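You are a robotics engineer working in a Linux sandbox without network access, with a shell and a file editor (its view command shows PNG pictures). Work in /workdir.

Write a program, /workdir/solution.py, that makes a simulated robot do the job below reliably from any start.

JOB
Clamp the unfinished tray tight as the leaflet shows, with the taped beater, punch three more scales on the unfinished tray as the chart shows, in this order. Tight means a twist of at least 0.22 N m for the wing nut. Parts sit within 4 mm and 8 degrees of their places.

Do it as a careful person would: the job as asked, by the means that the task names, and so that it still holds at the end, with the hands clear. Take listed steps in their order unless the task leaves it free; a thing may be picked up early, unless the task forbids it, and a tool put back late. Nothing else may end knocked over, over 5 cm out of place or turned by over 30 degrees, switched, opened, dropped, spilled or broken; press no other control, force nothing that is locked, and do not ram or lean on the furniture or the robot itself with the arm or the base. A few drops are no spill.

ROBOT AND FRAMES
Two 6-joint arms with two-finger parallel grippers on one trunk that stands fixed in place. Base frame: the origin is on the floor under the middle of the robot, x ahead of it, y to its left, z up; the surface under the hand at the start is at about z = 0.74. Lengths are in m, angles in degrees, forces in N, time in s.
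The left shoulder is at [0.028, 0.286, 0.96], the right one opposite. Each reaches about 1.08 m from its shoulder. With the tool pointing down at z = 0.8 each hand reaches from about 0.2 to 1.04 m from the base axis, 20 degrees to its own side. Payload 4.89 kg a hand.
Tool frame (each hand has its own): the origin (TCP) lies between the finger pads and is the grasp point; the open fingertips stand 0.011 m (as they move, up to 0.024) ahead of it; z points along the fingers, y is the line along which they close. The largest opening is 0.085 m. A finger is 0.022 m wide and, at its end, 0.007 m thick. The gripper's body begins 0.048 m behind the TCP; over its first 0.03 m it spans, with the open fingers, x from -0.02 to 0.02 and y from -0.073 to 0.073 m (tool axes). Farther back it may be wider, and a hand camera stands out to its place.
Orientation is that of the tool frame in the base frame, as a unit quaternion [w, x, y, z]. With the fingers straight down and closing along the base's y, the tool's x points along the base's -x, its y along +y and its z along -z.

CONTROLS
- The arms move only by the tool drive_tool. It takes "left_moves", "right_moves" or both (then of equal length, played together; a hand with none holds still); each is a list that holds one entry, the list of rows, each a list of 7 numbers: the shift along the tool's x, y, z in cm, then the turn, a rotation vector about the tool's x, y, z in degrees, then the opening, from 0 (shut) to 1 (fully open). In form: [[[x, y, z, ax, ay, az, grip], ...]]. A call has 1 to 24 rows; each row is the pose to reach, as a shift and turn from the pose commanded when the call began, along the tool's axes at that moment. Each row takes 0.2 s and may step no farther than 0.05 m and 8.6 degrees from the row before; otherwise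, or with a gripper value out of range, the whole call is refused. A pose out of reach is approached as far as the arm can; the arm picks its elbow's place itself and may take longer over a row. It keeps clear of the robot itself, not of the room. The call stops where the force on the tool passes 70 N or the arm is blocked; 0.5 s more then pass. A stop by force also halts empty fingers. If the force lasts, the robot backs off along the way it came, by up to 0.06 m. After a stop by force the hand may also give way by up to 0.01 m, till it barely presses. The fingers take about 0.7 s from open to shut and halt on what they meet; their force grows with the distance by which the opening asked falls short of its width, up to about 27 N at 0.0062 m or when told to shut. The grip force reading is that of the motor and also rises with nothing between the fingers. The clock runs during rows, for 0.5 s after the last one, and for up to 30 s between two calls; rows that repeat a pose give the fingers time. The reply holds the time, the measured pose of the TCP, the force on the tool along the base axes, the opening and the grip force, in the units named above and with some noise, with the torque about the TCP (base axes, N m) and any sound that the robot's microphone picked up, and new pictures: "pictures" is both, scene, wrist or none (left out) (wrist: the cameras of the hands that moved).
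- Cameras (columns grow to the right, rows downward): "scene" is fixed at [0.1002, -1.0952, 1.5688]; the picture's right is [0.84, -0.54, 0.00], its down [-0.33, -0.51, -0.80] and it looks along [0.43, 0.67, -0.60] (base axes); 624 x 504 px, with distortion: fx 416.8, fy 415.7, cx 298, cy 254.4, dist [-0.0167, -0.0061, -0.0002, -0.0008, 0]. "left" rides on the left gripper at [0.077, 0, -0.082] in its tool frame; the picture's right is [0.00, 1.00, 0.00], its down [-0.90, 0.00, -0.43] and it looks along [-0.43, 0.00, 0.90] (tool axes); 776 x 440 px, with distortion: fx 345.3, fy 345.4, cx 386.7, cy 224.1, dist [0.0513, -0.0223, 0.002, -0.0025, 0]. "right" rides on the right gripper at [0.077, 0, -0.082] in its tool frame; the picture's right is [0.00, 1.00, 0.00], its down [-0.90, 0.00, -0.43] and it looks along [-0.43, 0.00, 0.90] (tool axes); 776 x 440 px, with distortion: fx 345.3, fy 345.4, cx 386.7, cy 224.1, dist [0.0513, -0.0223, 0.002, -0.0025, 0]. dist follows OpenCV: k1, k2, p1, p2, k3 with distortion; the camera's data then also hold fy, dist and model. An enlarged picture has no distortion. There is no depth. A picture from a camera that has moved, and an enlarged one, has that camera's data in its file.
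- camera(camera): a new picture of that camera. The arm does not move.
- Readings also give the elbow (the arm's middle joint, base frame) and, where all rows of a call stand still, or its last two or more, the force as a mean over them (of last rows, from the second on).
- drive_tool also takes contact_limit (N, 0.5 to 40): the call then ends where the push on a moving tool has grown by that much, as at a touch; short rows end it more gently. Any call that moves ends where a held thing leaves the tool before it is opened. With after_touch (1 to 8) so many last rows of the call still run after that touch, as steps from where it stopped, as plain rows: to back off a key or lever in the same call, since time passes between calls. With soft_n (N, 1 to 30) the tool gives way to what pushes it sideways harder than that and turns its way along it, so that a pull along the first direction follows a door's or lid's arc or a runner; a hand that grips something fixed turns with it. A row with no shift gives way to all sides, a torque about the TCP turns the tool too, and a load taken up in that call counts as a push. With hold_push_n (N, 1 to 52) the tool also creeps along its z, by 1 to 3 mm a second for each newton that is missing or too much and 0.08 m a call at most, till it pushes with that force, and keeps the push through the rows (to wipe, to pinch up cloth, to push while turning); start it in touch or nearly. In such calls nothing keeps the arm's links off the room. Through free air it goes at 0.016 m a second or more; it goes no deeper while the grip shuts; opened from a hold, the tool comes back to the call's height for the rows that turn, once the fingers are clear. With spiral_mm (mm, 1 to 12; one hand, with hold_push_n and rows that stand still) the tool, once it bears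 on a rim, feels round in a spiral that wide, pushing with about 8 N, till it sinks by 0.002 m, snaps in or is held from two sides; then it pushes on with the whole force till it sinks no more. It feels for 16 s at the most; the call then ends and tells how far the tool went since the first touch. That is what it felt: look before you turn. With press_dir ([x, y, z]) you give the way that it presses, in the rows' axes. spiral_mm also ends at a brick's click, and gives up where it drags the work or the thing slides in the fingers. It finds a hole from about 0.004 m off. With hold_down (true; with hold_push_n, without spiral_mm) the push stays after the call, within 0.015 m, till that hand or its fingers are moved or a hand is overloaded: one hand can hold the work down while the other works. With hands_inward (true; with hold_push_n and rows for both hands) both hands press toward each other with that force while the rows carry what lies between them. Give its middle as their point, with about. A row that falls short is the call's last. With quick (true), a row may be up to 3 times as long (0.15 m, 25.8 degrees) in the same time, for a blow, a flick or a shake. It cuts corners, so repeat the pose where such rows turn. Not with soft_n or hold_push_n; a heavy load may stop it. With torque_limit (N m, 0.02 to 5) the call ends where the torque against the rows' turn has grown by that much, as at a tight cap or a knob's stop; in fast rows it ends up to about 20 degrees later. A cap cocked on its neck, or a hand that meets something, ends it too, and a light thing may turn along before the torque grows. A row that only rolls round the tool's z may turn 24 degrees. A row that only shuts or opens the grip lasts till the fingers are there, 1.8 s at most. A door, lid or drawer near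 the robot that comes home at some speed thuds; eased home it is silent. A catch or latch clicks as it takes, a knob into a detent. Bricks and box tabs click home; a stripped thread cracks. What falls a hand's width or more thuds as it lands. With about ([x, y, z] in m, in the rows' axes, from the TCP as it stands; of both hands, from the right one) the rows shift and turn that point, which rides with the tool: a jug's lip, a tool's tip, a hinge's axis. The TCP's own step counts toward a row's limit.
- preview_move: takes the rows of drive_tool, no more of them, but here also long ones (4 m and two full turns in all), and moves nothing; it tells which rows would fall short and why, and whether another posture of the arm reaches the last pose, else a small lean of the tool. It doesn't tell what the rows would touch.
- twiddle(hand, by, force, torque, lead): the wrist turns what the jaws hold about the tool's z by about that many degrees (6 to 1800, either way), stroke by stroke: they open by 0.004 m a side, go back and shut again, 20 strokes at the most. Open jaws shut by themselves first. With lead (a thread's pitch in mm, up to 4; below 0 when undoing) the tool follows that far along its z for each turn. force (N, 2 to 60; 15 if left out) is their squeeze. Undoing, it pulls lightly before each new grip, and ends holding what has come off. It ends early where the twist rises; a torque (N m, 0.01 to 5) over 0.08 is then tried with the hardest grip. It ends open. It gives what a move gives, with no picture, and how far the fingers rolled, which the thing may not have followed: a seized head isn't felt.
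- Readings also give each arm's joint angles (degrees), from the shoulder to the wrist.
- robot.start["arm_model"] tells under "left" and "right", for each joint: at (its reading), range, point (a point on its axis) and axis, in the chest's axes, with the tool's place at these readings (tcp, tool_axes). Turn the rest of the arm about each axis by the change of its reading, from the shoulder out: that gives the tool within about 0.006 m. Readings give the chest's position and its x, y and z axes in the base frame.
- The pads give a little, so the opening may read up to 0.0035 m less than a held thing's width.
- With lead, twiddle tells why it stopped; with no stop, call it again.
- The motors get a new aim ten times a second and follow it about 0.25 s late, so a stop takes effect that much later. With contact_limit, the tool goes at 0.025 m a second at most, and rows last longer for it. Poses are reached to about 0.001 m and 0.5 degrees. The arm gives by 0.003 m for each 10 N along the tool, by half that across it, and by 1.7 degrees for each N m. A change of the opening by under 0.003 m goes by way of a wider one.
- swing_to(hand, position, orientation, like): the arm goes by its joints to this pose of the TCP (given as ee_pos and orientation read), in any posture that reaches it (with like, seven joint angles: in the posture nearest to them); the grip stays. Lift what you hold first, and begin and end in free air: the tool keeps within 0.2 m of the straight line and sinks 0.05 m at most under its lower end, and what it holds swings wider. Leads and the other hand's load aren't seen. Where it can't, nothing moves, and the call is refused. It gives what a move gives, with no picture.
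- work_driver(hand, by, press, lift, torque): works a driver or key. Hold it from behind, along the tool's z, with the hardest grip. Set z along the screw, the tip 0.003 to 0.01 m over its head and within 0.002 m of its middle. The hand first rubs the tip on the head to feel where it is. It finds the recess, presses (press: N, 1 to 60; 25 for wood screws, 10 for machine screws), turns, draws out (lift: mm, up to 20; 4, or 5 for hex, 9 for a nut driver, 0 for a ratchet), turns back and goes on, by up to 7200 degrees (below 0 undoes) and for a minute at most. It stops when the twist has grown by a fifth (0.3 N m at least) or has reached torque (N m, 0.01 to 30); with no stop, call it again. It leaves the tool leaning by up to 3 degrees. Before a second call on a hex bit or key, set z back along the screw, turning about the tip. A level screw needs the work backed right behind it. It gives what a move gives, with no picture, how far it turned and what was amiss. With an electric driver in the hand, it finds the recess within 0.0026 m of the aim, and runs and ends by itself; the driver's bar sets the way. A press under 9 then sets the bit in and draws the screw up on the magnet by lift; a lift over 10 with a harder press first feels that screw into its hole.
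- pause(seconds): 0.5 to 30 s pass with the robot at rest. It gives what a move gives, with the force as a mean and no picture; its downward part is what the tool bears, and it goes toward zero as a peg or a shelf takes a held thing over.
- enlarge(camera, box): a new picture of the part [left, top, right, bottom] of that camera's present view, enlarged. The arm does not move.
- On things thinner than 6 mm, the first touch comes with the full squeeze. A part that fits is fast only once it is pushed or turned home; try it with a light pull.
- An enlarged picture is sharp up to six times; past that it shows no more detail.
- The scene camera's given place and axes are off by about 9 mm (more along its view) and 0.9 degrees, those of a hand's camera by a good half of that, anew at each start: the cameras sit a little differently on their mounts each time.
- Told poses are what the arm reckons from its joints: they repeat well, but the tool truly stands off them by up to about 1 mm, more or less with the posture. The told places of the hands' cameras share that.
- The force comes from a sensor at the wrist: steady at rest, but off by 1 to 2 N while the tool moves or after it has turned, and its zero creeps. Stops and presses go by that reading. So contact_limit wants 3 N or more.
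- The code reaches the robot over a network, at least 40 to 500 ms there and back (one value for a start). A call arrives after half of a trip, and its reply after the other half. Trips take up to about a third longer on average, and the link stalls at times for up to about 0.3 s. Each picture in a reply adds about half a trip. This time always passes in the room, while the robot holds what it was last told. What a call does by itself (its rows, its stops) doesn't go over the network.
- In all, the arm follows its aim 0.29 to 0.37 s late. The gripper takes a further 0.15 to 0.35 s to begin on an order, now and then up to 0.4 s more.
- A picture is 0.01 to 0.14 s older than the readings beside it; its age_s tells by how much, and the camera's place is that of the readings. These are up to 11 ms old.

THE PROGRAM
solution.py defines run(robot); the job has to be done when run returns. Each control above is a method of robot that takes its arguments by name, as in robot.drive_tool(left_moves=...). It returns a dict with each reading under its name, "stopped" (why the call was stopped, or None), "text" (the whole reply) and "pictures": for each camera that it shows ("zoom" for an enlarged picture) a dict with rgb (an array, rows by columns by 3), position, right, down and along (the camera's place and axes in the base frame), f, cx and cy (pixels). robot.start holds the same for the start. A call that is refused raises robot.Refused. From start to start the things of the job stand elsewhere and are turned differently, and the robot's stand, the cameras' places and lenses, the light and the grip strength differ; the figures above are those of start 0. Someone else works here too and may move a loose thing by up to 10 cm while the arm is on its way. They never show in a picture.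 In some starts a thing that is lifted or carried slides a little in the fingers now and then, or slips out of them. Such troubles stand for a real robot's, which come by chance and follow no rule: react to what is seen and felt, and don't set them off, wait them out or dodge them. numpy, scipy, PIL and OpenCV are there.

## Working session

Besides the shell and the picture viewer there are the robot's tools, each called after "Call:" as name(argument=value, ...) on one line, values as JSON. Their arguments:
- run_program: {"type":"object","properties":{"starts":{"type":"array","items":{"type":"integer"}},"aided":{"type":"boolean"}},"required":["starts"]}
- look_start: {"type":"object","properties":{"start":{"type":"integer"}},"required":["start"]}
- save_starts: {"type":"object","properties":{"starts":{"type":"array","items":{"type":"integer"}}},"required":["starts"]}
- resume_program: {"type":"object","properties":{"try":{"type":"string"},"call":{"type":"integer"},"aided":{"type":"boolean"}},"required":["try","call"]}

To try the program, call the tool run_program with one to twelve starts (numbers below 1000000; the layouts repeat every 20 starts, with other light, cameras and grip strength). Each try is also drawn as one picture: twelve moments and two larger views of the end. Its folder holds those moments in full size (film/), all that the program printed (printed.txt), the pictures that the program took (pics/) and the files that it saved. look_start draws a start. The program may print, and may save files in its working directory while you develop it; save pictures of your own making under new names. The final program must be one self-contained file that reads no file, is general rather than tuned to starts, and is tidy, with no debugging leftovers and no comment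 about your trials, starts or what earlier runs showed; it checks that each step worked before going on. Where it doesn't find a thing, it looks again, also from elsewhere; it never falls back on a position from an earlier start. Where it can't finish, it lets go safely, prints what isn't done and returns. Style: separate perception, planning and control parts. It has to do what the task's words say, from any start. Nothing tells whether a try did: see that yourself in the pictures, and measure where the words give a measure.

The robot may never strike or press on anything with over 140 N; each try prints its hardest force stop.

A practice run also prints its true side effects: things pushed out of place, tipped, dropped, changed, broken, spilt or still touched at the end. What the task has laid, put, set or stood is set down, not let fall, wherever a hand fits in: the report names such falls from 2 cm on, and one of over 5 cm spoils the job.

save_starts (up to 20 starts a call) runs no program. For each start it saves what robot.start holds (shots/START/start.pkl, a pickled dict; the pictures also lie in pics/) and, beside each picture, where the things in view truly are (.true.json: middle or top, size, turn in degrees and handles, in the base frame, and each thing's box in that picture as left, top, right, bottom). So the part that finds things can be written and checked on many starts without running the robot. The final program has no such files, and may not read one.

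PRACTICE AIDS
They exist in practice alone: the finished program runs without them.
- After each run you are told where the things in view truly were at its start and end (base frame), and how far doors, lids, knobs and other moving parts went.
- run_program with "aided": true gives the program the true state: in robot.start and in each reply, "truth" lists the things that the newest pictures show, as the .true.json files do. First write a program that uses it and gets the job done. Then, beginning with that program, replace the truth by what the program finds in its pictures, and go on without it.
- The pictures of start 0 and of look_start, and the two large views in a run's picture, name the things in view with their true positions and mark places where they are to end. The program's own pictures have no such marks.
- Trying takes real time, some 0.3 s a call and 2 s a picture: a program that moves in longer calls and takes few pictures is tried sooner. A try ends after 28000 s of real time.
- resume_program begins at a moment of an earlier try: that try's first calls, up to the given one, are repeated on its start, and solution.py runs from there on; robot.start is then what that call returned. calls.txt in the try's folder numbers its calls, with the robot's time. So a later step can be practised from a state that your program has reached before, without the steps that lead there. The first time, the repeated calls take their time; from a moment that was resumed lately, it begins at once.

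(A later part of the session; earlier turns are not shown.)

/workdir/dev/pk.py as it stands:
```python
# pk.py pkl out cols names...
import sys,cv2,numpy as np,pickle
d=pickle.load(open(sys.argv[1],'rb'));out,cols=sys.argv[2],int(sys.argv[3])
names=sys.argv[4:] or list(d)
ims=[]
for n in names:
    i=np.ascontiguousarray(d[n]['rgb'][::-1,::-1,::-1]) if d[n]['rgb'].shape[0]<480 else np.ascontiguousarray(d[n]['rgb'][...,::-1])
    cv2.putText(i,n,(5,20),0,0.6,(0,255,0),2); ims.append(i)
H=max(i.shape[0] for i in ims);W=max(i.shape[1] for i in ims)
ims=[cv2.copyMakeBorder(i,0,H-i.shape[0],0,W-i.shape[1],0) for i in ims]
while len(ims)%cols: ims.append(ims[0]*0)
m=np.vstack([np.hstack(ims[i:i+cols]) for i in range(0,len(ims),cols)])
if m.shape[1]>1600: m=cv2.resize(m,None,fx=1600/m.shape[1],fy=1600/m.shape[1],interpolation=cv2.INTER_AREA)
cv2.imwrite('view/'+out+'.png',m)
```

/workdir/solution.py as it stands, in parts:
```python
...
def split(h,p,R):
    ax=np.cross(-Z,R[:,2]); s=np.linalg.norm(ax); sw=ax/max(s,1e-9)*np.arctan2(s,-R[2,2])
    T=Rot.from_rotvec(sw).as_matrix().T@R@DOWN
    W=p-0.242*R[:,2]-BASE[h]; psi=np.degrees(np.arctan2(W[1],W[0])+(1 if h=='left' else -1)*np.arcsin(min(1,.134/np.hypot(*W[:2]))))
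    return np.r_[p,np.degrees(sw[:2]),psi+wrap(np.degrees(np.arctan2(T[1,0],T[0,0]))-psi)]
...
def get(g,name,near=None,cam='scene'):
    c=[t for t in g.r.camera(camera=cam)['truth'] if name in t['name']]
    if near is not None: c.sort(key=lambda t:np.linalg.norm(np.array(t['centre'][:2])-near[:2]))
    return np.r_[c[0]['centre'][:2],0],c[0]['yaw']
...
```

```bash
cd /workdir; python -c "
import pickle
d=pickle.load(open('runs/005_start8/geo.pkl','rb')); print(list(d))
for r in range(7,18):
  try: print(r,list(pickle.load(open(f'runs/{r:03d}_start8/o.pkl','rb'))))
  except Exception as e: print(r,'-')
"; du -sh runs; df -h /workdir
```

```text
['tray_top', 'pat0', 'pat1', 'pat2', 'tray_45', 'tray_side', 'tray_side2', 'tray_side3', 'stud_top', 'stud_side', 'stud_front', 'nut_top', 'nut_side', 'board0', 'board1', 'punch_top', 'punch_side', 'beater_top', 'beater_side', 'punch_side2']
7 ['in', 'inh', 'grip', 'griph', 'up', 'uph']
8 ['in', 'inh', 'griph', 'uph']
9 ['griph', 'uph', 'strap-1', 'on-1', 'strap1', 'on1', 'nut', 'nuton']
10 ['nut', 'nuton', 't1', 'tw0', 'tw1', 'tw2', 'tw3']
11 -
12 ['a', 'b']
13 []
14 ['h-10.5', 'h10.5', 'h-11.6']
15 ['pre', 'held', 'own', 'own1', 's30', 's75', 's120', 'whole', 'end', 'end2']
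16 ['block', 'hover', 'hover4', 'sc']
17 ['block', 'hover', 'hover4', 'sc']
1.2G	runs
Filesystem      Size  Used Avail Use% Mounted on
/dev/vda        252G  2.8G   79G   4% /
```

```bash
cd /workdir; python dev/pk.py runs/005_start8/geo.pkl a 3 stud_top stud_side stud_front nut_top nut_side board0 punch_top punch_side beater_top beater_side tray_45 tray_side
```

```text
(no output)
```

View /workdir/view/a.png

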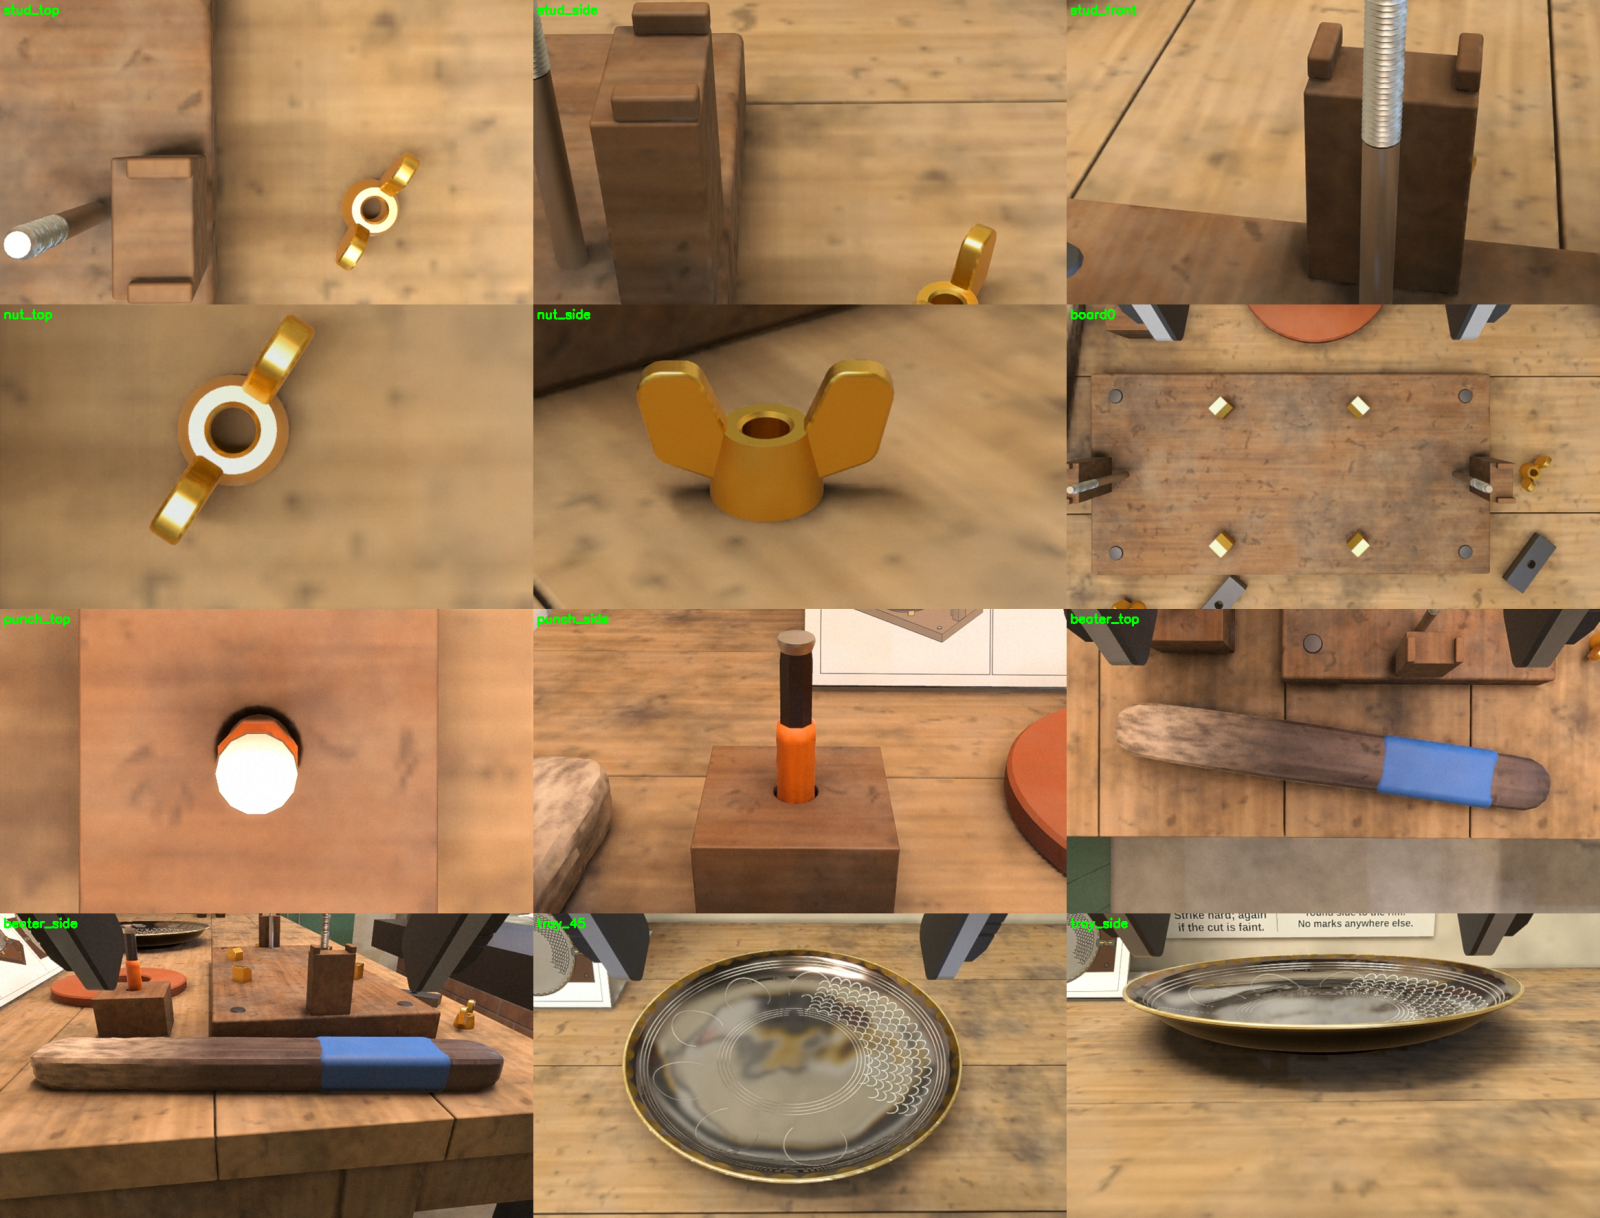

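```bash
mkdir -p /workdir/src; cd /workdir/src
cat > a_geometry.py <<'EOF'
"""Clamp the tray as the leaflet shows, then punch three scales as the chart shows.

The file has four parts: geometry and the sizes of the things, perception (pictures to poses),
planning (grasps and routes that keep clear of the room), and control (hands, skills, the job).
Lengths are in m and angles in degrees; a pose is a 4 x 4 matrix in the base frame.
"""
import itertools

import cv2
import numpy as np
from scipy.optimize import least_squares
from scipy.spatial.transform import Rotation

# ======================================================================================
# Geometry
# ======================================================================================

X, Y, Z = np.eye(3)
DOWN = np.diag([-1.0, 1.0, -1.0, 1.0])


def unit(v):
    return v / np.maximum(np.linalg.norm(v, axis=-1, keepdims=True), 1e-12)


def wrap(angle, period=360.0):
    return (angle + period / 2) % period - period / 2


def heading(angle):
    """The level unit vector(s) at this angle from the x axis."""
    a = np.radians(angle)
    return np.stack([np.cos(a), np.sin(a), np.zeros_like(a)], -1)


def bearing(v):
    return float(np.degrees(np.arctan2(v[1], v[0])))


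def shift(*offset):
    pose = np.eye(4)
    pose[:3, 3] = np.hstack(offset)
    return pose


def turn(axis, angle):
    pose = np.eye(4)
    pose[:3, :3] = cv2.Rodrigues(np.asarray(axis, float) * np.radians(angle))[0]
    return pose


def screw(motion):
    """The pose that six numbers stand for: a shift, and a rotation vector in radians."""
    return shift(motion[:3]) @ turn(motion[3:], np.degrees(1.0))


def inverse(pose):
    return np.linalg.inv(pose)


def moved(pose, points):
    return np.asarray(points, float) @ pose[:3, :3].T + pose[:3, 3]


def place_of(pose):
    return pose[:3, 3].copy()


def yaw_of(pose):
    return bearing(pose[:3, 0])


def tilt_of(pose):
    return float(np.degrees(np.arccos(np.clip(pose[2, 2], -1, 1))))


def turn_of(pose):
    return Rotation.from_matrix(pose[:3, :3]).as_rotvec(degrees=True)


def apart(a, b):
    """Distance and angle between two poses."""
    return np.linalg.norm(a[:3, 3] - b[:3, 3]), np.linalg.norm(turn_of(inverse(a) @ b))


def is_near(a, b, distance, angle):
    gap, twist = apart(a, b)
    return gap <= distance and twist <= angle


def level_gap(a, b):
    return float(np.hypot(a[0] - b[0], a[1] - b[1]))


def raised(pose, height):
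    return shift(0, 0, height) @ pose


def hand_pose(place, yaw=0.0, lean=0.0):
    """A tool pose with the fingers down, then leant so that they point toward the yaw."""
    return shift(place) @ turn(Z, yaw) @ turn(Y, -lean) @ DOWN


EOF
cat > c0_kin.py <<'EOF'
# ======================================================================================
# Planning
# ======================================================================================


class Arm:
    """The build of one arm: where its links are, and what its joints read, for a tool pose."""

    UPPER, FORE, SIDE_STEP, WRIST_STEP, WRIST_TO_TOOL = 0.425, 0.392, 0.134, 0.100, 0.242

    def __init__(self, side, start):
        model = start["arm_model"][side]
        self.sign = 1 if side == "right" else -1
        self.base = np.add(model["point"][0], start["chest position"])
        self.ranges = np.delete(np.array(model["range"]), 2, axis=0)

    def _swing(self, pose):
        wrist = moved(pose, -self.WRIST_TO_TOOL * Z)
        offset = np.arcsin(min(1.0, self.SIDE_STEP / max(level_gap(wrist, self.base), 1e-6)))
        return wrist, bearing(wrist - self.base) - self.sign * np.degrees(offset)

    def posture(self, pose):
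        """Joint angles and links (end, end, radius), or None where the pose is out of reach."""
        wrist, swing = self._swing(pose)
        ahead, side = heading(swing), self.sign * heading(swing + 90)
        tool_x, tool_z = pose[:3, 0], pose[:3, 2]
        step = unit(np.cross(tool_z, self.sign * side))
        knuckle = wrist - self.WRIST_STEP * step
        cuff = knuckle - self.SIDE_STEP * side
        out, up = (cuff - self.base) @ ahead, cuff[2] - self.base[2]
        fold = (out ** 2 + up ** 2 - self.UPPER ** 2 - self.FORE ** 2) / (2 * self.UPPER * self.FORE)
        if abs(fold) >= 1 or level_gap(wrist, self.base) < self.SIDE_STEP + 0.05:
            return None
        bend = np.arccos(fold)
        lift = np.arctan2(out, up) - np.arctan2(self.FORE * np.sin(bend), self.UPPER + self.FORE * fold)
        pitch = lift + bend + np.arctan2(step[2], step @ ahead)
        roll = self.sign * np.arctan2(np.cross(-step, tool_x) @ tool_z, -step @ tool_x)
        joints = np.r_[self.sign * swing, np.degrees([lift, bend, pitch, np.arccos(tool_z @ side), roll])]
        elbow = self.base + self.UPPER * (np.sin(lift) * ahead + np.cos(lift) * Z)
        links = [(self.base + 0.138 * side, elbow + 0.138 * side, 0.062), (elbow, cuff, 0.045),
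                 (cuff - 0.02 * side, knuckle, 0.048), (knuckle - 0.025 * step, wrist, 0.048),
                 (wrist - 0.025 * tool_z, wrist + 0.09 * tool_z, 0.045)]
        return joints, links

    def slack(self, joints):
        """How far the nearest joint is from its limit, or the wrist or elbow from lying straight."""
        limits = np.minimum(joints - self.ranges[:, 0], self.ranges[:, 1] - joints)
        return min(limits.min(), joints[2] - 12, joints[4] - 15, 165 - joints[4])

    def to_course(self, pose):
        """A pose as place, lean and yaw, the yaw counted so that the wrist never winds through its stop."""
        axis = np.cross(-Z, pose[:3, 2])
        lean = unit(axis) * np.degrees(np.arctan2(np.linalg.norm(axis), -pose[2, 2]))
        yaw = yaw_of(turn(lean, -1) @ pose @ DOWN)
        swing = self._swing(pose)[1]
        return np.r_[pose[:3, 3], lean[:2], swing + wrap(yaw - swing)]

    @staticmethod
    def from_course(course):
        return shift(course[:3]) @ turn([course[3], course[4], 0], 1) @ turn(Z, course[5]) @ DOWN


EOF
cat > ../dev/collect1.py <<'EOF'
import pickle
CAMERA = np.array([0.077, 0, -0.082]); SIGHT=np.array([-.431,0,.902])
def look_pose(target,dist,yaw=0,pitch=0):
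    T=hand_pose([0,0,0],yaw,pitch-25.5); T[:3,3]=np.array(target)-T[:3,:3]@(CAMERA+SIGHT*dist); return T
class H:
    def __init__(s,robot,side,st): s.r=robot; s.side=side; s.st=st; s.arm=Arm(side,robot.start); s.grip=1.
    @property
    def pose(s):
        L=s.st['last']; q=L[s.side+'_orientation']; T=shift(L[s.side+'_ee_pos']); T[:3,:3]=Rotation.from_quat([*q[1:],q[0]]).as_matrix(); return T
    def ok(s,T):
        p=s.arm.posture(T); return p is not None and s.arm.slack(p[0])>3
    def go(s,*way):
        a=s.arm.to_course(s.pose); ps=[]
        for T in way:
            b=s.arm.to_course(T); n=int(np.ceil(max(np.linalg.norm((b-a)[:3])/.042,np.linalg.norm((b-a)[3:])/7.2,1)))
            w=np.ones(n) if n<2 else np.r_[.5,np.ones(n-1),.5]
            ps+=[s.arm.from_course(a+(b-a)*k) for k in np.cumsum(w)/w.sum()]; a=b
        ps.append(ps[-1])
        for i in range(0,len(ps),24):
            I=inverse(s.pose); rows=[[float(x) for x in(*(I@T)[:3,3]*100,*turn_of(I@T),s.grip)] for T in ps[i:i+24]]
            s.st['last']=L=s.r.drive_tool(**{s.side+'_moves':[rows]})
            if L['stopped']: print('STOP',L['stopped'][:100]); break
        p=s.arm.posture(s.pose)
        e=np.abs(p[0]-np.delete(L[s.side+'_joint angles'],2)).max() if p else -1
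        if e>1.5 or e<0 or apart(s.pose,way[-1])[0]>.002: print('odd',L['time_s'],e,apart(s.pose,way[-1]),L[s.side+'_joint angles'])
    def snap(s,name,P=None,r=None):
        if P is None: L=s.r.camera(camera=s.side); pic=L['pictures'][s.side]
        else:
            c=moved(inverse(s.pose),P)-CAMERA; z=c@SIGHT; u=386.7+345.3*c[1]/z; v=224.1+345.3*(c@[-.902,0,-.431])/z
            hh=min(220,345*r/z); w=hh*776/440; u=min(max(u,w),776-w); v=min(max(v,hh),440-hh)
            L=s.r.enlarge(camera=s.side,box=[int(u-w),int(v-hh),int(u+w),int(v+hh)]); pic=L['pictures']['zoom']
        if s.side+'_ee_pos' in L: s.st['last']=L
        pic['tool']=s.pose; pic['truth']=L.get('truth'); pic['width']=s.st['last'][s.side+'_width']; s.st['out'][name]=pic
        for t in L['truth']: s.st['truth'][(t['name'],tuple(np.round(t['centre'],2)))]=t
        s.st['keys']=list(L)
def run(robot):
    st=dict(last=robot.start,out={},truth={}); R=H(robot,'right',st); L=H(robot,'left',st)
    views=[([.42,-.66,1.13],0,-20),([.62,-.68,1.14],0,-12),([.58,-.62,1.14],-90,-8),([.58,-.52,1.14],90,-15),([.56,-.2,1.14],90,0),([.42,-.12,1.14],0,-25),([.56,-.1,1.14],0,-5),([.56,-.1,1.14],-80,-8)]
    R.go(hand_pose(*views[0])); R.snap('r0')
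    for i,v in enumerate([([.5,.1,1.13],0,-15),([.55,.08,1.13],-85,-5)]): L.go(hand_pose(*v)); L.snap(f'l{i}')
    L.go(hand_pose([.36,.56,1.12]))
    for i,v in enumerate(views[1:]): R.go(hand_pose(*v)); R.snap(f'r{i+1}')
    print(st['keys'])
    print(robot.enlarge(camera='right',box=[300,100,400,200])['pictures']['zoom']['rgb'].shape)
    T=list(st['truth'].values()); st['out']['truth']=T
    P=[t for t in T if 'punch' in t['name']][0]['centre']; B=np.array([P[0]-.184,P[1]-.16,.77])
    R.go(look_pose(B+[.03,0,0],.36,0,10)); R.snap('board',B,.14)
    for k in(1,-1):
        S=B+[0,.179*k,.09]
        for j,y in enumerate((0,90 if k>0 else -70)):
            T0=hand_pose(S+Z*.06,y,-8)
            if R.ok(T0): R.go(T0); R.snap(f'stud{k}{j}',S-Z*.015,.035)
    def up(): p=R.pose; p[2,3]=max(p[2,3],.95); return p
    for i,t in enumerate(sorted(T,key=lambda t:t['centre'][1])):
        n=t['name'].split()[-1]; c=np.array(t['centre'])
        if n=='tray':
            for j,(d,p) in enumerate(((.36,30),(.36,10))):
                T0=look_pose(c,d,0,p)
                if R.ok(T0): R.go(up(),T0); R.snap(f'tray{j}',c,.19)
        if n in('nut','strap','pad','beater','punch'):
            y=wrap(t['yaw']+(90 if n=='nut' else 0),180) if n not in('pad','punch') else 0
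            h={'nut':.89,'strap':.89,'pad':.89,'beater':.9,'punch':.9}[n]
            if n in('nut','strap') and min(level_gap(c,B+[0,.195*k,0]) for k in(1,-1))>.115: h=.82
            for lean in(0,-10,-20,10,20):
                T0=hand_pose([c[0],c[1]-(.066 if n=='pad' else 0),h],y,lean); T1=T0.copy(); T1[2,3]=.95
                if R.ok(T0) and R.ok(T1):
                    R.grip=.68; R.go(up(),T1,T0); R.snap(f'{n}{i}',c,{'nut':.045,'strap':.055,'pad':.11,'beater':.2,'punch':.06}[n]); break
            else: print('unreachable',t)
    R.go(up()); pickle.dump(st['out'],open('o.pkl','wb'))
EOF
cd ..; cat src/a_geometry.py src/c0_kin.py dev/collect1.py > solution.py; python - <<'EOF'
import pickle,numpy as np
np.set_printoptions(precision=1,suppress=True)
from solution import *
d=pickle.load(open('shots/8/start.pkl','rb'))
for h in('left','right'):
    a=Arm(h,d); print(a.posture(hand_pose(d[h+'_ee_pos']))[0],d[h+'_joint angles'])
for v in [([.42,-.66,1.13],0,-20),([.62,-.68,1.14],0,-12),([.58,-.62,1.14],-90,-8),([.58,-.52,1.14],90,-15),([.56,-.2,1.14],90,0),([.42,-.12,1.14],0,-25),([.56,-.1,1.14],0,-5),([.56,-.1,1.14],-80,-8)]: print(a.posture(hand_pose(*v))[0])
a=Arm('left',d)
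for v in [([.5,.1,1.13],0,-15),([.55,.08,1.13],-85,-5),([.36,.56,1.12],)]: print(a.posture(hand_pose(*v))[0])
print(hand_pose([0,0,0],0,30))
EOF
```

```text
[10.   0.4 94.  94.4 90.  10. ] [10.0, 0.4, 0.0, 94.0, 94.4, 90.0, 10.0]
[-5.7 13.6 80.2 93.8 90.  -5.7] [-5.7, 13.6, 0.0, 80.2, 93.9, 90.0, -5.7]
[-43.9  -0.4  90.7  75.6 103.7 -42.1]
[-34.7  22.3  61.7  74.1  96.8 -34.1]
[-37.8   8.5  80.4  83.9  83.7  51.9]
[ -19.     1.7   91.1   97.9  104.2 -109.6]
[  9.5   5.1  85.1  90.2  90.  -80.5]
[18.9  7.  80.4 63.6 82.1 17.2]
[18.9 14.4 73.  82.7 88.4 18.8]
[16.2 10.  80.  90.9 82.  96.3]
[19.5 12.5 75.5 73.9 85.  18.9]
[ 23.6  14.1  75.5  87.1  94.4 -61.3]
[-48.9 -26.3 113.2  86.9  90.  -48.9]
[[-0.9  0.   0.5  0. ]
 [ 0.   1.   0.   0. ]
 [-0.5  0.  -0.9  0. ]
 [ 0.   0.   0.   1. ]]
```

Call:
run_program(starts=[20,21,22,23,26,29,30,31,32,33,35,38], aided=true)

```text
start 20: the program ran to its end; ended at 96 s after 53 calls; force stops 0; side effects: none; picture: runs/037_start20/film.png
truly, at the start (base frame, m): ring pad middle [0.689, -0.206, 0.747], turned -168.0 degrees; unfinished tray middle [0.706, -0.603, 0.761], turned 170.0 degrees; clamp strap middle [0.312, -0.109, 0.746], turned 55.0 degrees; clamp strap middle [0.43, -0.456, 0.746], turned -36.0 degrees; wing nut middle [0.288, -0.004, 0.753], turned -156.0 degrees; wing nut middle [0.29, -0.404, 0.753], turned -140.0 degrees; taped beater middle [0.53, 0.135, 0.755], turned -3.0 degrees; orange punch middle [0.639, 0.03, 0.796], turned 0.0 degrees
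truly, at the end (base frame, m): ring pad middle [0.689, -0.206, 0.747], turned -168.0 degrees; unfinished tray middle [0.706, -0.603, 0.761], turned 170.0 degrees; clamp strap middle [0.312, -0.109, 0.746], turned 55.0 degrees; clamp strap middle [0.43, -0.456, 0.746], turned -36.0 degrees; wing nut middle [0.288, -0.004, 0.753], turned -156.0 degrees; wing nut middle [0.29, -0.404, 0.753], turned -140.0 degrees; taped beater middle [0.53, 0.135, 0.755], turned -3.0 degrees; orange punch middle [0.639, 0.03, 0.796], turned 0.0 degrees
odd 12.3 0.10692166014793258 (np.float64(0.002738612787525987), np.float64(0.49948986215806196)) [-48.9, -26.3, 0.0, 113.6, 87.6, 89.8, -49.2]
['stopped', 'text', 'taken', 'truth', 'pictures']
(443, 776, 3)
odd 74.3 0.03698524870387132 (np.float64(0.0020469489490459367), np.float64(0.2562340885739388)) [1.2, 27.8, 0.0, 93.6, 121.6, 90.2, 1.2]

start 21: the program ran to its end; ended at 105 s after 53 calls; force stops 0; side effects: none; picture: runs/037_start21/film.png
truly, at the start (base frame, m): ring pad middle [0.687, -0.352, 0.747], turned 176.0 degrees; unfinished tray middle [0.623, -0.68, 0.761], turned -95.0 degrees; clamp strap middle [0.303, -0.113, 0.746], turned -155.0 degrees; clamp strap middle [0.292, -0.262, 0.746], turned -82.0 degrees; wing nut middle [0.34, 0.051, 0.753], turned 64.0 degrees; wing nut middle [0.279, -0.402, 0.753], turned -172.0 degrees; taped beater middle [0.594, 0.044, 0.755], turned -16.0 degrees; orange punch middle [0.639, -0.07, 0.796], turned 0.0 degrees
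truly, at the end (base frame, m): ring pad middle [0.687, -0.352, 0.747], turned 176.0 degrees; unfinished tray middle [0.623, -0.68, 0.761], turned -95.0 degrees; clamp strap middle [0.303, -0.113, 0.746], turned -155.0 degrees; clamp strap middle [0.292, -0.262, 0.746], turned -82.0 degrees; wing nut middle [0.272, 0.012, 0.753], turned 75.0 degrees; wing nut middle [0.279, -0.402, 0.753], turned -172.0 degrees; taped beater middle [0.594, 0.044, 0.755], turned -16.0 degrees; orange punch middle [0.639, -0.07, 0.796], turned 0.0 degrees
odd 13.1 0.09002893451450689 (np.float64(0.00304795013082577), np.float64(0.38005581189776233)) [-49.2, -26.6, 0.0, 113.7, 86.9, 89.7, -49.3]
odd 30.2 0.04779447495533873 (np.float64(0.0024207436873819486), np.float64(0.3241619614082866)) [9.7, 4.9, 0.0, 85.5, 90.3, 90.3, -80.3]
['stopped', 'text', 'taken', 'truth', 'pictures']
(443, 776, 3)
odd 71.2 0.04268067505095985 (np.float64(0.018401358645491455), np.float64(0.11643481929520767)) [-42.4, -34.7, 0.0, 158.7, 116.2, 83.6, 39.1]

start 22: the program ran to its end; ended at 106 s after 53 calls; force stops 0; side effects: none; picture: runs/037_start22/film.png
truly, at the start (base frame, m): ring pad middle [0.737, -0.149, 0.747], turned -91.0 degrees; unfinished tray middle [0.557, -0.542, 0.761], turned 91.0 degrees; clamp strap middle [0.375, -0.044, 0.746], turned -86.0 degrees; clamp strap middle [0.332, -0.238, 0.746], turned 92.0 degrees; wing nut middle [0.321, 0.199, 0.753], turned -148.0 degrees; wing nut middle [0.505, -0.337, 0.753], turned -8.0 degrees; taped beater middle [0.54, 0.183, 0.755], turned 167.0 degrees; orange punch middle [0.689, 0.08, 0.796], turned 0.0 degrees
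truly, at the end (base frame, m): ring pad middle [0.737, -0.149, 0.747], turned -91.0 degrees; unfinished tray middle [0.557, -0.542, 0.761], turned 91.0 degrees; clamp strap middle [0.375, -0.044, 0.746], turned -86.0 degrees; clamp strap middle [0.332, -0.238, 0.746], turned 92.0 degrees; wing nut middle [0.321, 0.199, 0.753], turned -148.0 degrees; wing nut middle [0.505, -0.337, 0.753], turned -8.0 degrees; taped beater middle [0.54, 0.183, 0.755], turned 167.0 degrees; orange punch middle [0.689, 0.08, 0.796], turned 0.0 degrees
['stopped', 'text', 'taken', 'truth', 'pictures']
(443, 776, 3)
odd 84.3 0.1396591467286612 (np.float64(0.0025079872407968865), np.float64(0.42876035241801624)) [5.8, 35.1, 0.0, 81.6, 116.8, 90.1, 6.0]
odd 89.8 0.07198938403476518 (np.float64(0.0022113344387496878), np.float64(0.289300023213808)) [34.1, 16.8, 0.0, 123.7, 140.3, 89.8, 119.9]

start 23: the program ran to its end; ended at 88 s after 52 calls; force stops 0; side effects: none; picture: runs/037_start23/film.png
truly, at the start (base frame, m): ring pad middle [0.781, -0.31, 0.747], turned 35.0 degrees; unfinished tray middle [0.746, -0.667, 0.761], turned 164.0 degrees; clamp strap middle [0.496, -0.48, 0.746], turned 20.0 degrees; clamp strap middle [0.399, -0.279, 0.746], turned 11.0 degrees; wing nut middle [0.397, -0.091, 0.753], turned 86.0 degrees; wing nut middle [0.411, -0.418, 0.753], turned 104.0 degrees; taped beater middle [0.663, 0.094, 0.755], turned -4.0 degrees; orange punch middle [0.739, -0.02, 0.796], turned 0.0 degrees
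truly, at the end (base frame, m): ring pad middle [0.781, -0.31, 0.747], turned 35.0 degrees; unfinished tray middle [0.746, -0.667, 0.761], turned 164.0 degrees; clamp strap middle [0.496, -0.48, 0.746], turned 20.0 degrees; clamp strap middle [0.399, -0.279, 0.746], turned 11.0 degrees; wing nut middle [0.397, -0.091, 0.753], turned 86.0 degrees; wing nut middle [0.411, -0.418, 0.753], turned 104.0 degrees; taped beater middle [0.663, 0.094, 0.755], turned -4.0 degrees; orange punch middle [0.739, -0.02, 0.796], turned 0.0 degrees
['stopped', 'text', 'taken', 'truth', 'pictures']
(443, 776, 3)
odd 74.9 0.05287632470083281 (np.float64(0.0023345235059857405), np.float64(0.17789810950319204)) [0.9, 2.4, 0.0, 143.1, 145.5, 90.1, -10.2]

start 26: the program ran to its end; ended at 113 s after 52 calls; force stops 0; side effects: none; picture: runs/037_start26/film.png
truly, at the start (base frame, m): ring pad middle [0.611, -0.135, 0.747], turned -169.0 degrees; unfinished tray middle [0.606, -0.553, 0.761], turned -1.0 degrees; clamp strap middle [0.266, 0.054, 0.746], turned 89.0 degrees; clamp strap middle [0.256, -0.152, 0.746], turned -132.0 degrees; wing nut middle [0.241, 0.139, 0.753], turned -39.0 degrees; wing nut middle [0.36, -0.362, 0.753], turned -7.0 degrees; taped beater middle [0.392, 0.229, 0.755], turned -1.0 degrees; orange punch middle [0.589, 0.08, 0.796], turned 0.0 degrees; clamping leaflet middle [0.841, -0.055, 0.873], turned -92.0 degrees
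truly, at the end (base frame, m): ring pad middle [0.611, -0.135, 0.747], turned -169.0 degrees; unfinished tray middle [0.606, -0.553, 0.761], turned -1.0 degrees; clamp strap middle [0.266, 0.054, 0.746], turned 89.0 degrees; clamp strap middle [0.256, -0.152, 0.746], turned -132.0 degrees; wing nut middle [0.241, 0.139, 0.753], turned -39.0 degrees; wing nut middle [0.36, -0.362, 0.753], turned -7.0 degrees; taped beater middle [0.392, 0.229, 0.755], turned -1.0 degrees; orange punch middle [0.589, 0.08, 0.796], turned 0.0 degrees
truly, parts that move: light switch rocker turns from -7 (shut) to 7 (open) degrees: 7 at the start, 7 to 7 on the way, 7 at the end
['stopped', 'text', 'taken', 'truth', 'pictures']
(443, 776, 3)
odd 99.8 0.06934286814646384 (np.float64(0.002379075450674083), np.float64(0.4724704243488099)) [32.9, 37.1, 0.0, 76.3, 113.4, 90.1, 32.4]
odd 105.1 0.14550383737383754 (np.float64(0.0021118712081942327), np.float64(0.17679854805475886)) [59.0, 27.4, 0.0, 107.5, 134.9, 90.0, 8.2]

start 29: the program ran to its end; ended at 92 s after 52 calls; force stops 0; side effects: none; picture: runs/037_start29/film.png
truly, at the start (base frame, m): ring pad middle [0.772, -0.169, 0.747], turned 14.0 degrees; unfinished tray middle [0.792, -0.557, 0.761], turned -144.0 degrees; clamp strap middle [0.518, -0.408, 0.746], turned 141.0 degrees; clamp strap middle [0.425, -0.388, 0.746], turned 179.0 degrees; wing nut middle [0.379, -0.334, 0.753], turned 161.0 degrees; taped beater middle [0.644, 0.138, 0.755], turned 168.0 degrees; orange punch middle [0.739, 0.03, 0.796], turned 0.0 degrees
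truly, at the end (base frame, m): ring pad middle [0.772, -0.169, 0.747], turned 14.0 degrees; unfinished tray middle [0.792, -0.557, 0.761], turned -144.0 degrees; clamp strap middle [0.518, -0.408, 0.746], turned 141.0 degrees; clamp strap middle [0.425, -0.388, 0.746], turned 179.0 degrees; wing nut middle [0.393, -0.144, 0.753], turned -111.0 degrees; wing nut middle [0.379, -0.334, 0.753], turned 161.0 degrees; taped beater middle [0.644, 0.138, 0.755], turned 168.0 degrees; orange punch middle [0.739, 0.03, 0.796], turned 0.0 degrees
['stopped', 'text', 'taken', 'truth', 'pictures']
(443, 776, 3)

start 30: the program ran to its end; ended at 120 s after 52 calls; force stops 0; side effects: none; picture: runs/037_start30/film.png
truly, at the start (base frame, m): ring pad middle [0.688, -0.345, 0.747], turned -95.0 degrees; unfinished tray middle [0.75, -0.693, 0.761], turned -165.0 degrees; clamp strap middle [0.285, -0.216, 0.746], turned 39.0 degrees; clamp strap middle [0.284, -0.293, 0.746], turned -18.0 degrees; wing nut middle [0.309, -0.132, 0.753], turned 91.0 degrees; wing nut middle [0.372, -0.528, 0.753], turned 5.0 degrees; taped beater middle [0.477, 0.047, 0.755], turned -5.0 degrees; orange punch middle [0.639, -0.07, 0.796], turned 0.0 degrees
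truly, at the end (base frame, m): ring pad middle [0.688, -0.345, 0.747], turned -95.0 degrees; unfinished tray middle [0.75, -0.693, 0.761], turned -165.0 degrees; clamp strap middle [0.285, -0.216, 0.746], turned 39.0 degrees; clamp strap middle [0.284, -0.293, 0.746], turned -18.0 degrees; wing nut middle [0.309, -0.132, 0.753], turned 91.0 degrees; wing nut middle [0.323, -0.569, 0.753], turned 7.0 degrees; taped beater middle [0.477, 0.047, 0.755], turned -5.0 degrees; orange punch middle [0.639, -0.07, 0.796], turned 0.0 degrees
['stopped', 'text', 'taken', 'truth', 'pictures']
(443, 776, 3)

start 31: the program ran to its end; ended at 111 s after 52 calls; force stops 0; side effects: none; picture: runs/037_start31/film.png
truly, at the start (base frame, m): ring pad middle [0.668, -0.36, 0.747], turned 142.0 degrees; unfinished tray middle [0.578, -0.804, 0.761], turned -59.0 degrees; clamp strap middle [0.327, -0.508, 0.746], turned 165.0 degrees; clamp strap middle [0.303, -0.264, 0.746], turned 93.0 degrees; wing nut middle [0.29, 0.014, 0.753], turned 82.0 degrees; wing nut middle [0.434, -0.53, 0.753], turned 174.0 degrees; taped beater middle [0.515, 0.047, 0.755], turned 5.0 degrees; orange punch middle [0.639, -0.07, 0.796], turned 0.0 degrees
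truly, at the end (base frame, m): ring pad middle [0.668, -0.36, 0.747], turned 142.0 degrees; unfinished tray middle [0.578, -0.804, 0.761], turned -59.0 degrees; clamp strap middle [0.327, -0.508, 0.746], turned 165.0 degrees; clamp strap middle [0.303, -0.264, 0.746], turned 93.0 degrees; wing nut middle [0.29, 0.014, 0.753], turned 82.0 degrees; wing nut middle [0.434, -0.53, 0.753], turned 174.0 degrees; taped beater middle [0.515, 0.047, 0.755], turned 5.0 degrees; orange punch middle [0.639, -0.07, 0.796], turned 0.0 degrees
odd 13.7 0.1158834218393423 (np.float64(0.0029681644159313143), np.float64(0.42876035241801624)) [-49.3, -26.6, 0.0, 113.7, 86.8, 89.7, -49.1]
['stopped', 'text', 'taken', 'truth', 'pictures']
(443, 776, 3)
odd 67.4 0.09511205497190645 (np.float64(0.002382645909358081), np.float64(0.2936263520752164)) [-57.8, 10.3, 0.0, 101.4, 114.0, 86.1, -57.5]

start 32: the program ran to its end; ended at 106 s after 51 calls; force stops 0; side effects: none; picture: runs/037_start32/film.png
truly, at the start (base frame, m): ring pad middle [0.794, -0.092, 0.747], turned -71.0 degrees; unfinished tray middle [0.866, -0.556, 0.761], turned -145.0 degrees; clamp strap middle [0.409, -0.212, 0.746], turned 165.0 degrees; clamp strap middle [0.407, -0.107, 0.746], turned 129.0 degrees; wing nut middle [0.406, 0.024, 0.753], turned 84.0 degrees; wing nut middle [0.391, -0.301, 0.753], turned -14.0 degrees; taped beater middle [0.663, 0.21, 0.755], turned 1.0 degrees; orange punch middle [0.739, 0.08, 0.796], turned 0.0 degrees
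truly, at the end (base frame, m): ring pad middle [0.794, -0.092, 0.747], turned -71.0 degrees; unfinished tray middle [0.866, -0.556, 0.761], turned -145.0 degrees; clamp strap middle [0.409, -0.212, 0.746], turned 165.0 degrees; clamp strap middle [0.407, -0.107, 0.746], turned 129.0 degrees; wing nut middle [0.406, 0.024, 0.753], turned 84.0 degrees; wing nut middle [0.391, -0.301, 0.753], turned -14.0 degrees; taped beater middle [0.663, 0.21, 0.755], turned 1.0 degrees; orange punch middle [0.739, 0.08, 0.796], turned 0.0 degrees
['stopped', 'text', 'taken', 'truth', 'pictures']
(443, 776, 3)
odd 89.7 0.12120747126546405 (np.float64(0.0024839484696748734), np.float64(0.34377364576003183)) [9.7, 44.3, 0.0, 65.2, 109.6, 90.1, 9.9]

start 33: the program ran to its end; ended at 93 s after 52 calls; force stops 0; side effects: none; picture: runs/037_start33/film.png
truly, at the start (base frame, m): ring pad middle [0.698, -0.252, 0.747], turned 85.0 degrees; unfinished tray middle [0.758, -0.577, 0.761], turned -81.0 degrees; clamp strap middle [0.283, -0.02, 0.746], turned 38.0 degrees; clamp strap middle [0.307, -0.371, 0.746], turned 32.0 degrees; wing nut middle [0.295, 0.118, 0.753], turned 107.0 degrees; wing nut middle [0.43, -0.437, 0.753], turned 95.0 degrees; taped beater middle [0.43, 0.19, 0.755], turned 178.0 degrees; orange punch middle [0.639, 0.03, 0.796], turned 0.0 degrees; clamping leaflet middle [0.927, -0.018, 0.873], turned -89.0 degrees
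truly, at the end (base frame, m): ring pad middle [0.698, -0.252, 0.747], turned 85.0 degrees; unfinished tray middle [0.758, -0.577, 0.761], turned -81.0 degrees; clamp strap middle [0.283, -0.02, 0.746], turned 38.0 degrees; clamp strap middle [0.307, -0.371, 0.746], turned 32.0 degrees; wing nut middle [0.293, 0.055, 0.753], turned 103.0 degrees; wing nut middle [0.43, -0.437, 0.753], turned 95.0 degrees; taped beater middle [0.43, 0.19, 0.755], turned 178.0 degrees; orange punch middle [0.639, 0.03, 0.796], turned 0.0 degrees
['stopped', 'text', 'taken', 'truth', 'pictures']
(443, 776, 3)
odd 64.7 0.09785800655360255 (np.float64(0.0021610182784974753), np.float64(0.23984859342706957)) [-23.8, -7.5, 0.0, 137.3, 130.1, 89.9, -28.6]
odd 78.5 0.08883896100024913 (np.float64(0.002083266665599963), np.float64(0.28805130086440633)) [43.9, 13.8, 0.0, 129.1, 142.9, 90.2, 5.7]

start 35: the program ran to its end; ended at 121 s after 53 calls; force stops 0; side effects: none; picture: runs/037_start35/film.png
truly, at the start (base frame, m): ring pad middle [0.724, -0.178, 0.747], turned -34.0 degrees; unfinished tray middle [0.606, -0.655, 0.761], turned 80.0 degrees; clamp strap middle [0.353, 0.012, 0.746], turned 111.0 degrees; clamp strap middle [0.366, -0.42, 0.746], turned -88.0 degrees; wing nut middle [0.34, -0.217, 0.753], turned 131.0 degrees; wing nut middle [0.346, -0.301, 0.753], turned 109.0 degrees; taped beater middle [0.535, 0.146, 0.755], turned 4.0 degrees; orange punch middle [0.689, 0.03, 0.796], turned 0.0 degrees
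truly, at the end (base frame, m): ring pad middle [0.724, -0.178, 0.747], turned -34.0 degrees; clamp strap middle [0.353, 0.012, 0.746], turned 111.0 degrees; clamp strap middle [0.366, -0.42, 0.746], turned -88.0 degrees; wing nut middle [0.34, -0.217, 0.753], turned 131.0 degrees; wing nut middle [0.346, -0.301, 0.753], turned 109.0 degrees; taped beater middle [0.535, 0.146, 0.755], turned 4.0 degrees; orange punch middle [0.689, 0.03, 0.796], turned 0.0 degrees
['stopped', 'text', 'taken', 'truth', 'pictures']
(443, 776, 3)
odd 101.9 0.058654353691828476 (np.float64(0.002149418526020479), np.float64(0.3800558118977623)) [3.5, 32.7, 0.0, 85.8, 118.5, 89.6, 3.5]

start 38: the program ran to its end; ended at 116 s after 52 calls; force stops 0; side effects: none; picture: runs/037_start38/film.png
truly, at the start (base frame, m): ring pad middle [0.721, -0.067, 0.747], turned -32.0 degrees; unfinished tray middle [0.635, -0.498, 0.761], turned 79.0 degrees; clamp strap middle [0.334, 0.08, 0.746], turned -134.0 degrees; clamp strap middle [0.377, -0.367, 0.746], turned 129.0 degrees; wing nut middle [0.343, -0.141, 0.753], turned -134.0 degrees; wing nut middle [0.331, -0.197, 0.753], turned 5.0 degrees; taped beater middle [0.584, 0.199, 0.755], turned -2.0 degrees; orange punch middle [0.689, 0.08, 0.796], turned 0.0 degrees
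truly, at the end (base frame, m): ring pad middle [0.721, -0.067, 0.747], turned -32.0 degrees; unfinished tray middle [0.635, -0.498, 0.761], turned 79.0 degrees; clamp strap middle [0.334, 0.08, 0.746], turned -134.0 degrees; clamp strap middle [0.377, -0.367, 0.746], turned 129.0 degrees; wing nut middle [0.343, -0.141, 0.753], turned -134.0 degrees; wing nut middle [0.331, -0.197, 0.753], turned 5.0 degrees; taped beater middle [0.584, 0.199, 0.755], turned -2.0 degrees; orange punch middle [0.689, 0.08, 0.796], turned 0.0 degrees
['stopped', 'text', 'taken', 'truth', 'pictures']
(443, 776, 3)
odd 55.7 0.09536846484550665 (np.float64(0.0021424285285628485), np.float64(0.48887968989726655)) [36.4, 32.7, 0.0, 79.2, 105.3, 84.9, 35.9]
odd 103.9 0.13728351724344634 (np.float64(0.002395829710142174), np.float64(0.3002099583895988)) [47.8, 25.2, 0.0, 111.0, 136.1, 90.3, 1.6]
```

```bash
cd /workdir
python - <<'EOF'
import pickle,numpy as np
np.set_printoptions(precision=2,suppress=True,linewidth=150)
from scipy.spatial.transform import Rotation as Rot
for s in(8,2):
  d=pickle.load(open(f'runs/006_start{s}/cal.pkl','rb'))
  for h in('right','left'):
    for i in range(7):
        p=d[f'{h}{i}']; e,R=p['ee']; C=np.array([p['right'],p['down'],p['along']]).T
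        print(s,h,i,(R.T@(p['position']-e))*1000,(p['position']-e-R@[.077,0,-.082])*1000,Rot.from_matrix(R.T@C).as_euler('xyz',degrees=True),p['age_s'])
EOF
python dev/pk.py runs/037_start21/o.pkl a 3 r0 r1 r2 r3 r4 r5 r6 r7 l0 l1 board stud10 stud11 tray0 tray1
```

```text
8 right 0 [ 77.33  -0.19 -82.39] [-0.13 -0.19  0.5 ] [-25.56   0.07  90.03] 0.03
8 right 1 [ 77.16   0.06 -82.4 ] [-0.19  0.06  0.39] [-25.6   -0.07  89.93] 0.044
8 right 2 [ 76.95   0.01 -82.85] [ 0.02 -0.05  0.85] [-25.47   0.01  90.  ] 0.035
8 right 3 [ 77.39  -0.19 -82.52] [-0.21  0.1   0.64] [-25.46   0.03  89.95] 0.016
8 right 4 [ 76.75  -0.29 -82.57] [0.33 0.2  0.57] [-25.48  -0.01  89.94] 0.043
8 right 5 [ 77.29   0.18 -82.24] [-0.21 -0.12  0.35] [-25.54  -0.04  89.99] 0.044
8 right 6 [ 77.41   0.1  -82.39] [-0.11  0.1   0.56] [-25.5   -0.07  89.95] 0.025
8 left 0 [ 77.16   1.07 -80.6 ] [-0.72  1.07 -1.21] [-25.52   0.05  89.88] 0.049
8 left 1 [ 77.6    1.16 -81.2 ] [-0.54  1.16 -0.85] [-25.56   0.02  89.96] 0.029
8 left 2 [ 78.18  -0.12 -81.12] [-0.33  1.15 -0.87] [-25.45  -0.01  90.  ] 0.023
8 left 3 [ 77.67  -0.52 -80.59] [-0.71  1.1  -0.99] [-25.45  -0.01  89.94] 0.04
8 left 4 [ 77.63  -0.52 -80.5 ] [-0.71  1.1  -1.09] [-25.45  -0.    89.95] 0.02
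8 left 5 [ 77.64  -0.25 -80.28] [-0.54  1.22 -1.28] [-25.53  -0.04  89.89] 0.024
8 left 6 [ 77.71   0.26 -80.54] [-0.21  1.28 -1.01] [-25.52   0.05  90.02] 0.047
2 right 0 [ 77.45  -0.52 -82.71] [-0.11 -0.51  0.83] [-25.53   0.    89.98] 0.026
2 right 1 [ 76.93  -0.46 -82.78] [ 0.01 -0.46  0.79] [-25.48   0.02  89.95] 0.042
2 right 2 [ 76.43   0.05 -83.12] [ 0.16 -0.57  1.12] [-25.46   0.06  90.05] 0.032
2 right 3 [ 77.45   0.03 -82.78] [0.02 0.08 0.9 ] [-25.47   0.05  89.99] 0.042
2 right 4 [ 77.17  -0.12 -83.12] [ 0.1  -0.17  1.12] [-25.45  -0.01  90.05] 0.014
2 right 5 [ 77.76   0.53 -82.59] [-0.6  -0.34  0.86] [-25.56  -0.01  90.03] 0.03
2 right 6 [ 77.78   0.   -82.38] [-0.41 -0.    0.76] [-25.58  -0.    90.  ] 0.02
2 left 0 [ 77.94  -1.46 -80.4 ] [-1.54 -1.45 -1.05] [-25.57  -0.03  89.96] 0.026
2 left 1 [ 77.9   -1.44 -80.69] [-0.79 -1.44 -1.38] [-25.51  -0.03  89.97] 0.042
2 left 2 [ 75.93  -1.27 -80.57] [-1.06 -1.27 -1.43] [-25.57  -0.01  89.96] 0.042
2 left 3 [ 75.53  -1.25 -81.33] [-1.06 -1.23 -1.24] [-25.5    0.02  89.9 ] 0.031
2 left 4 [ 75.51  -1.16 -81.34] [-0.96 -1.23 -1.24] [-25.51   0.01  89.9 ] 0.025
2 left 5 [ 75.74  -1.66 -81.13] [-1.43 -1.13 -1.33] [-25.55   0.03  89.95] 0.043
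2 left 6 [ 75.97  -1.85 -81.24] [-1.51 -1.22 -1.13] [-25.49   0.04  90.  ] 0.016
```

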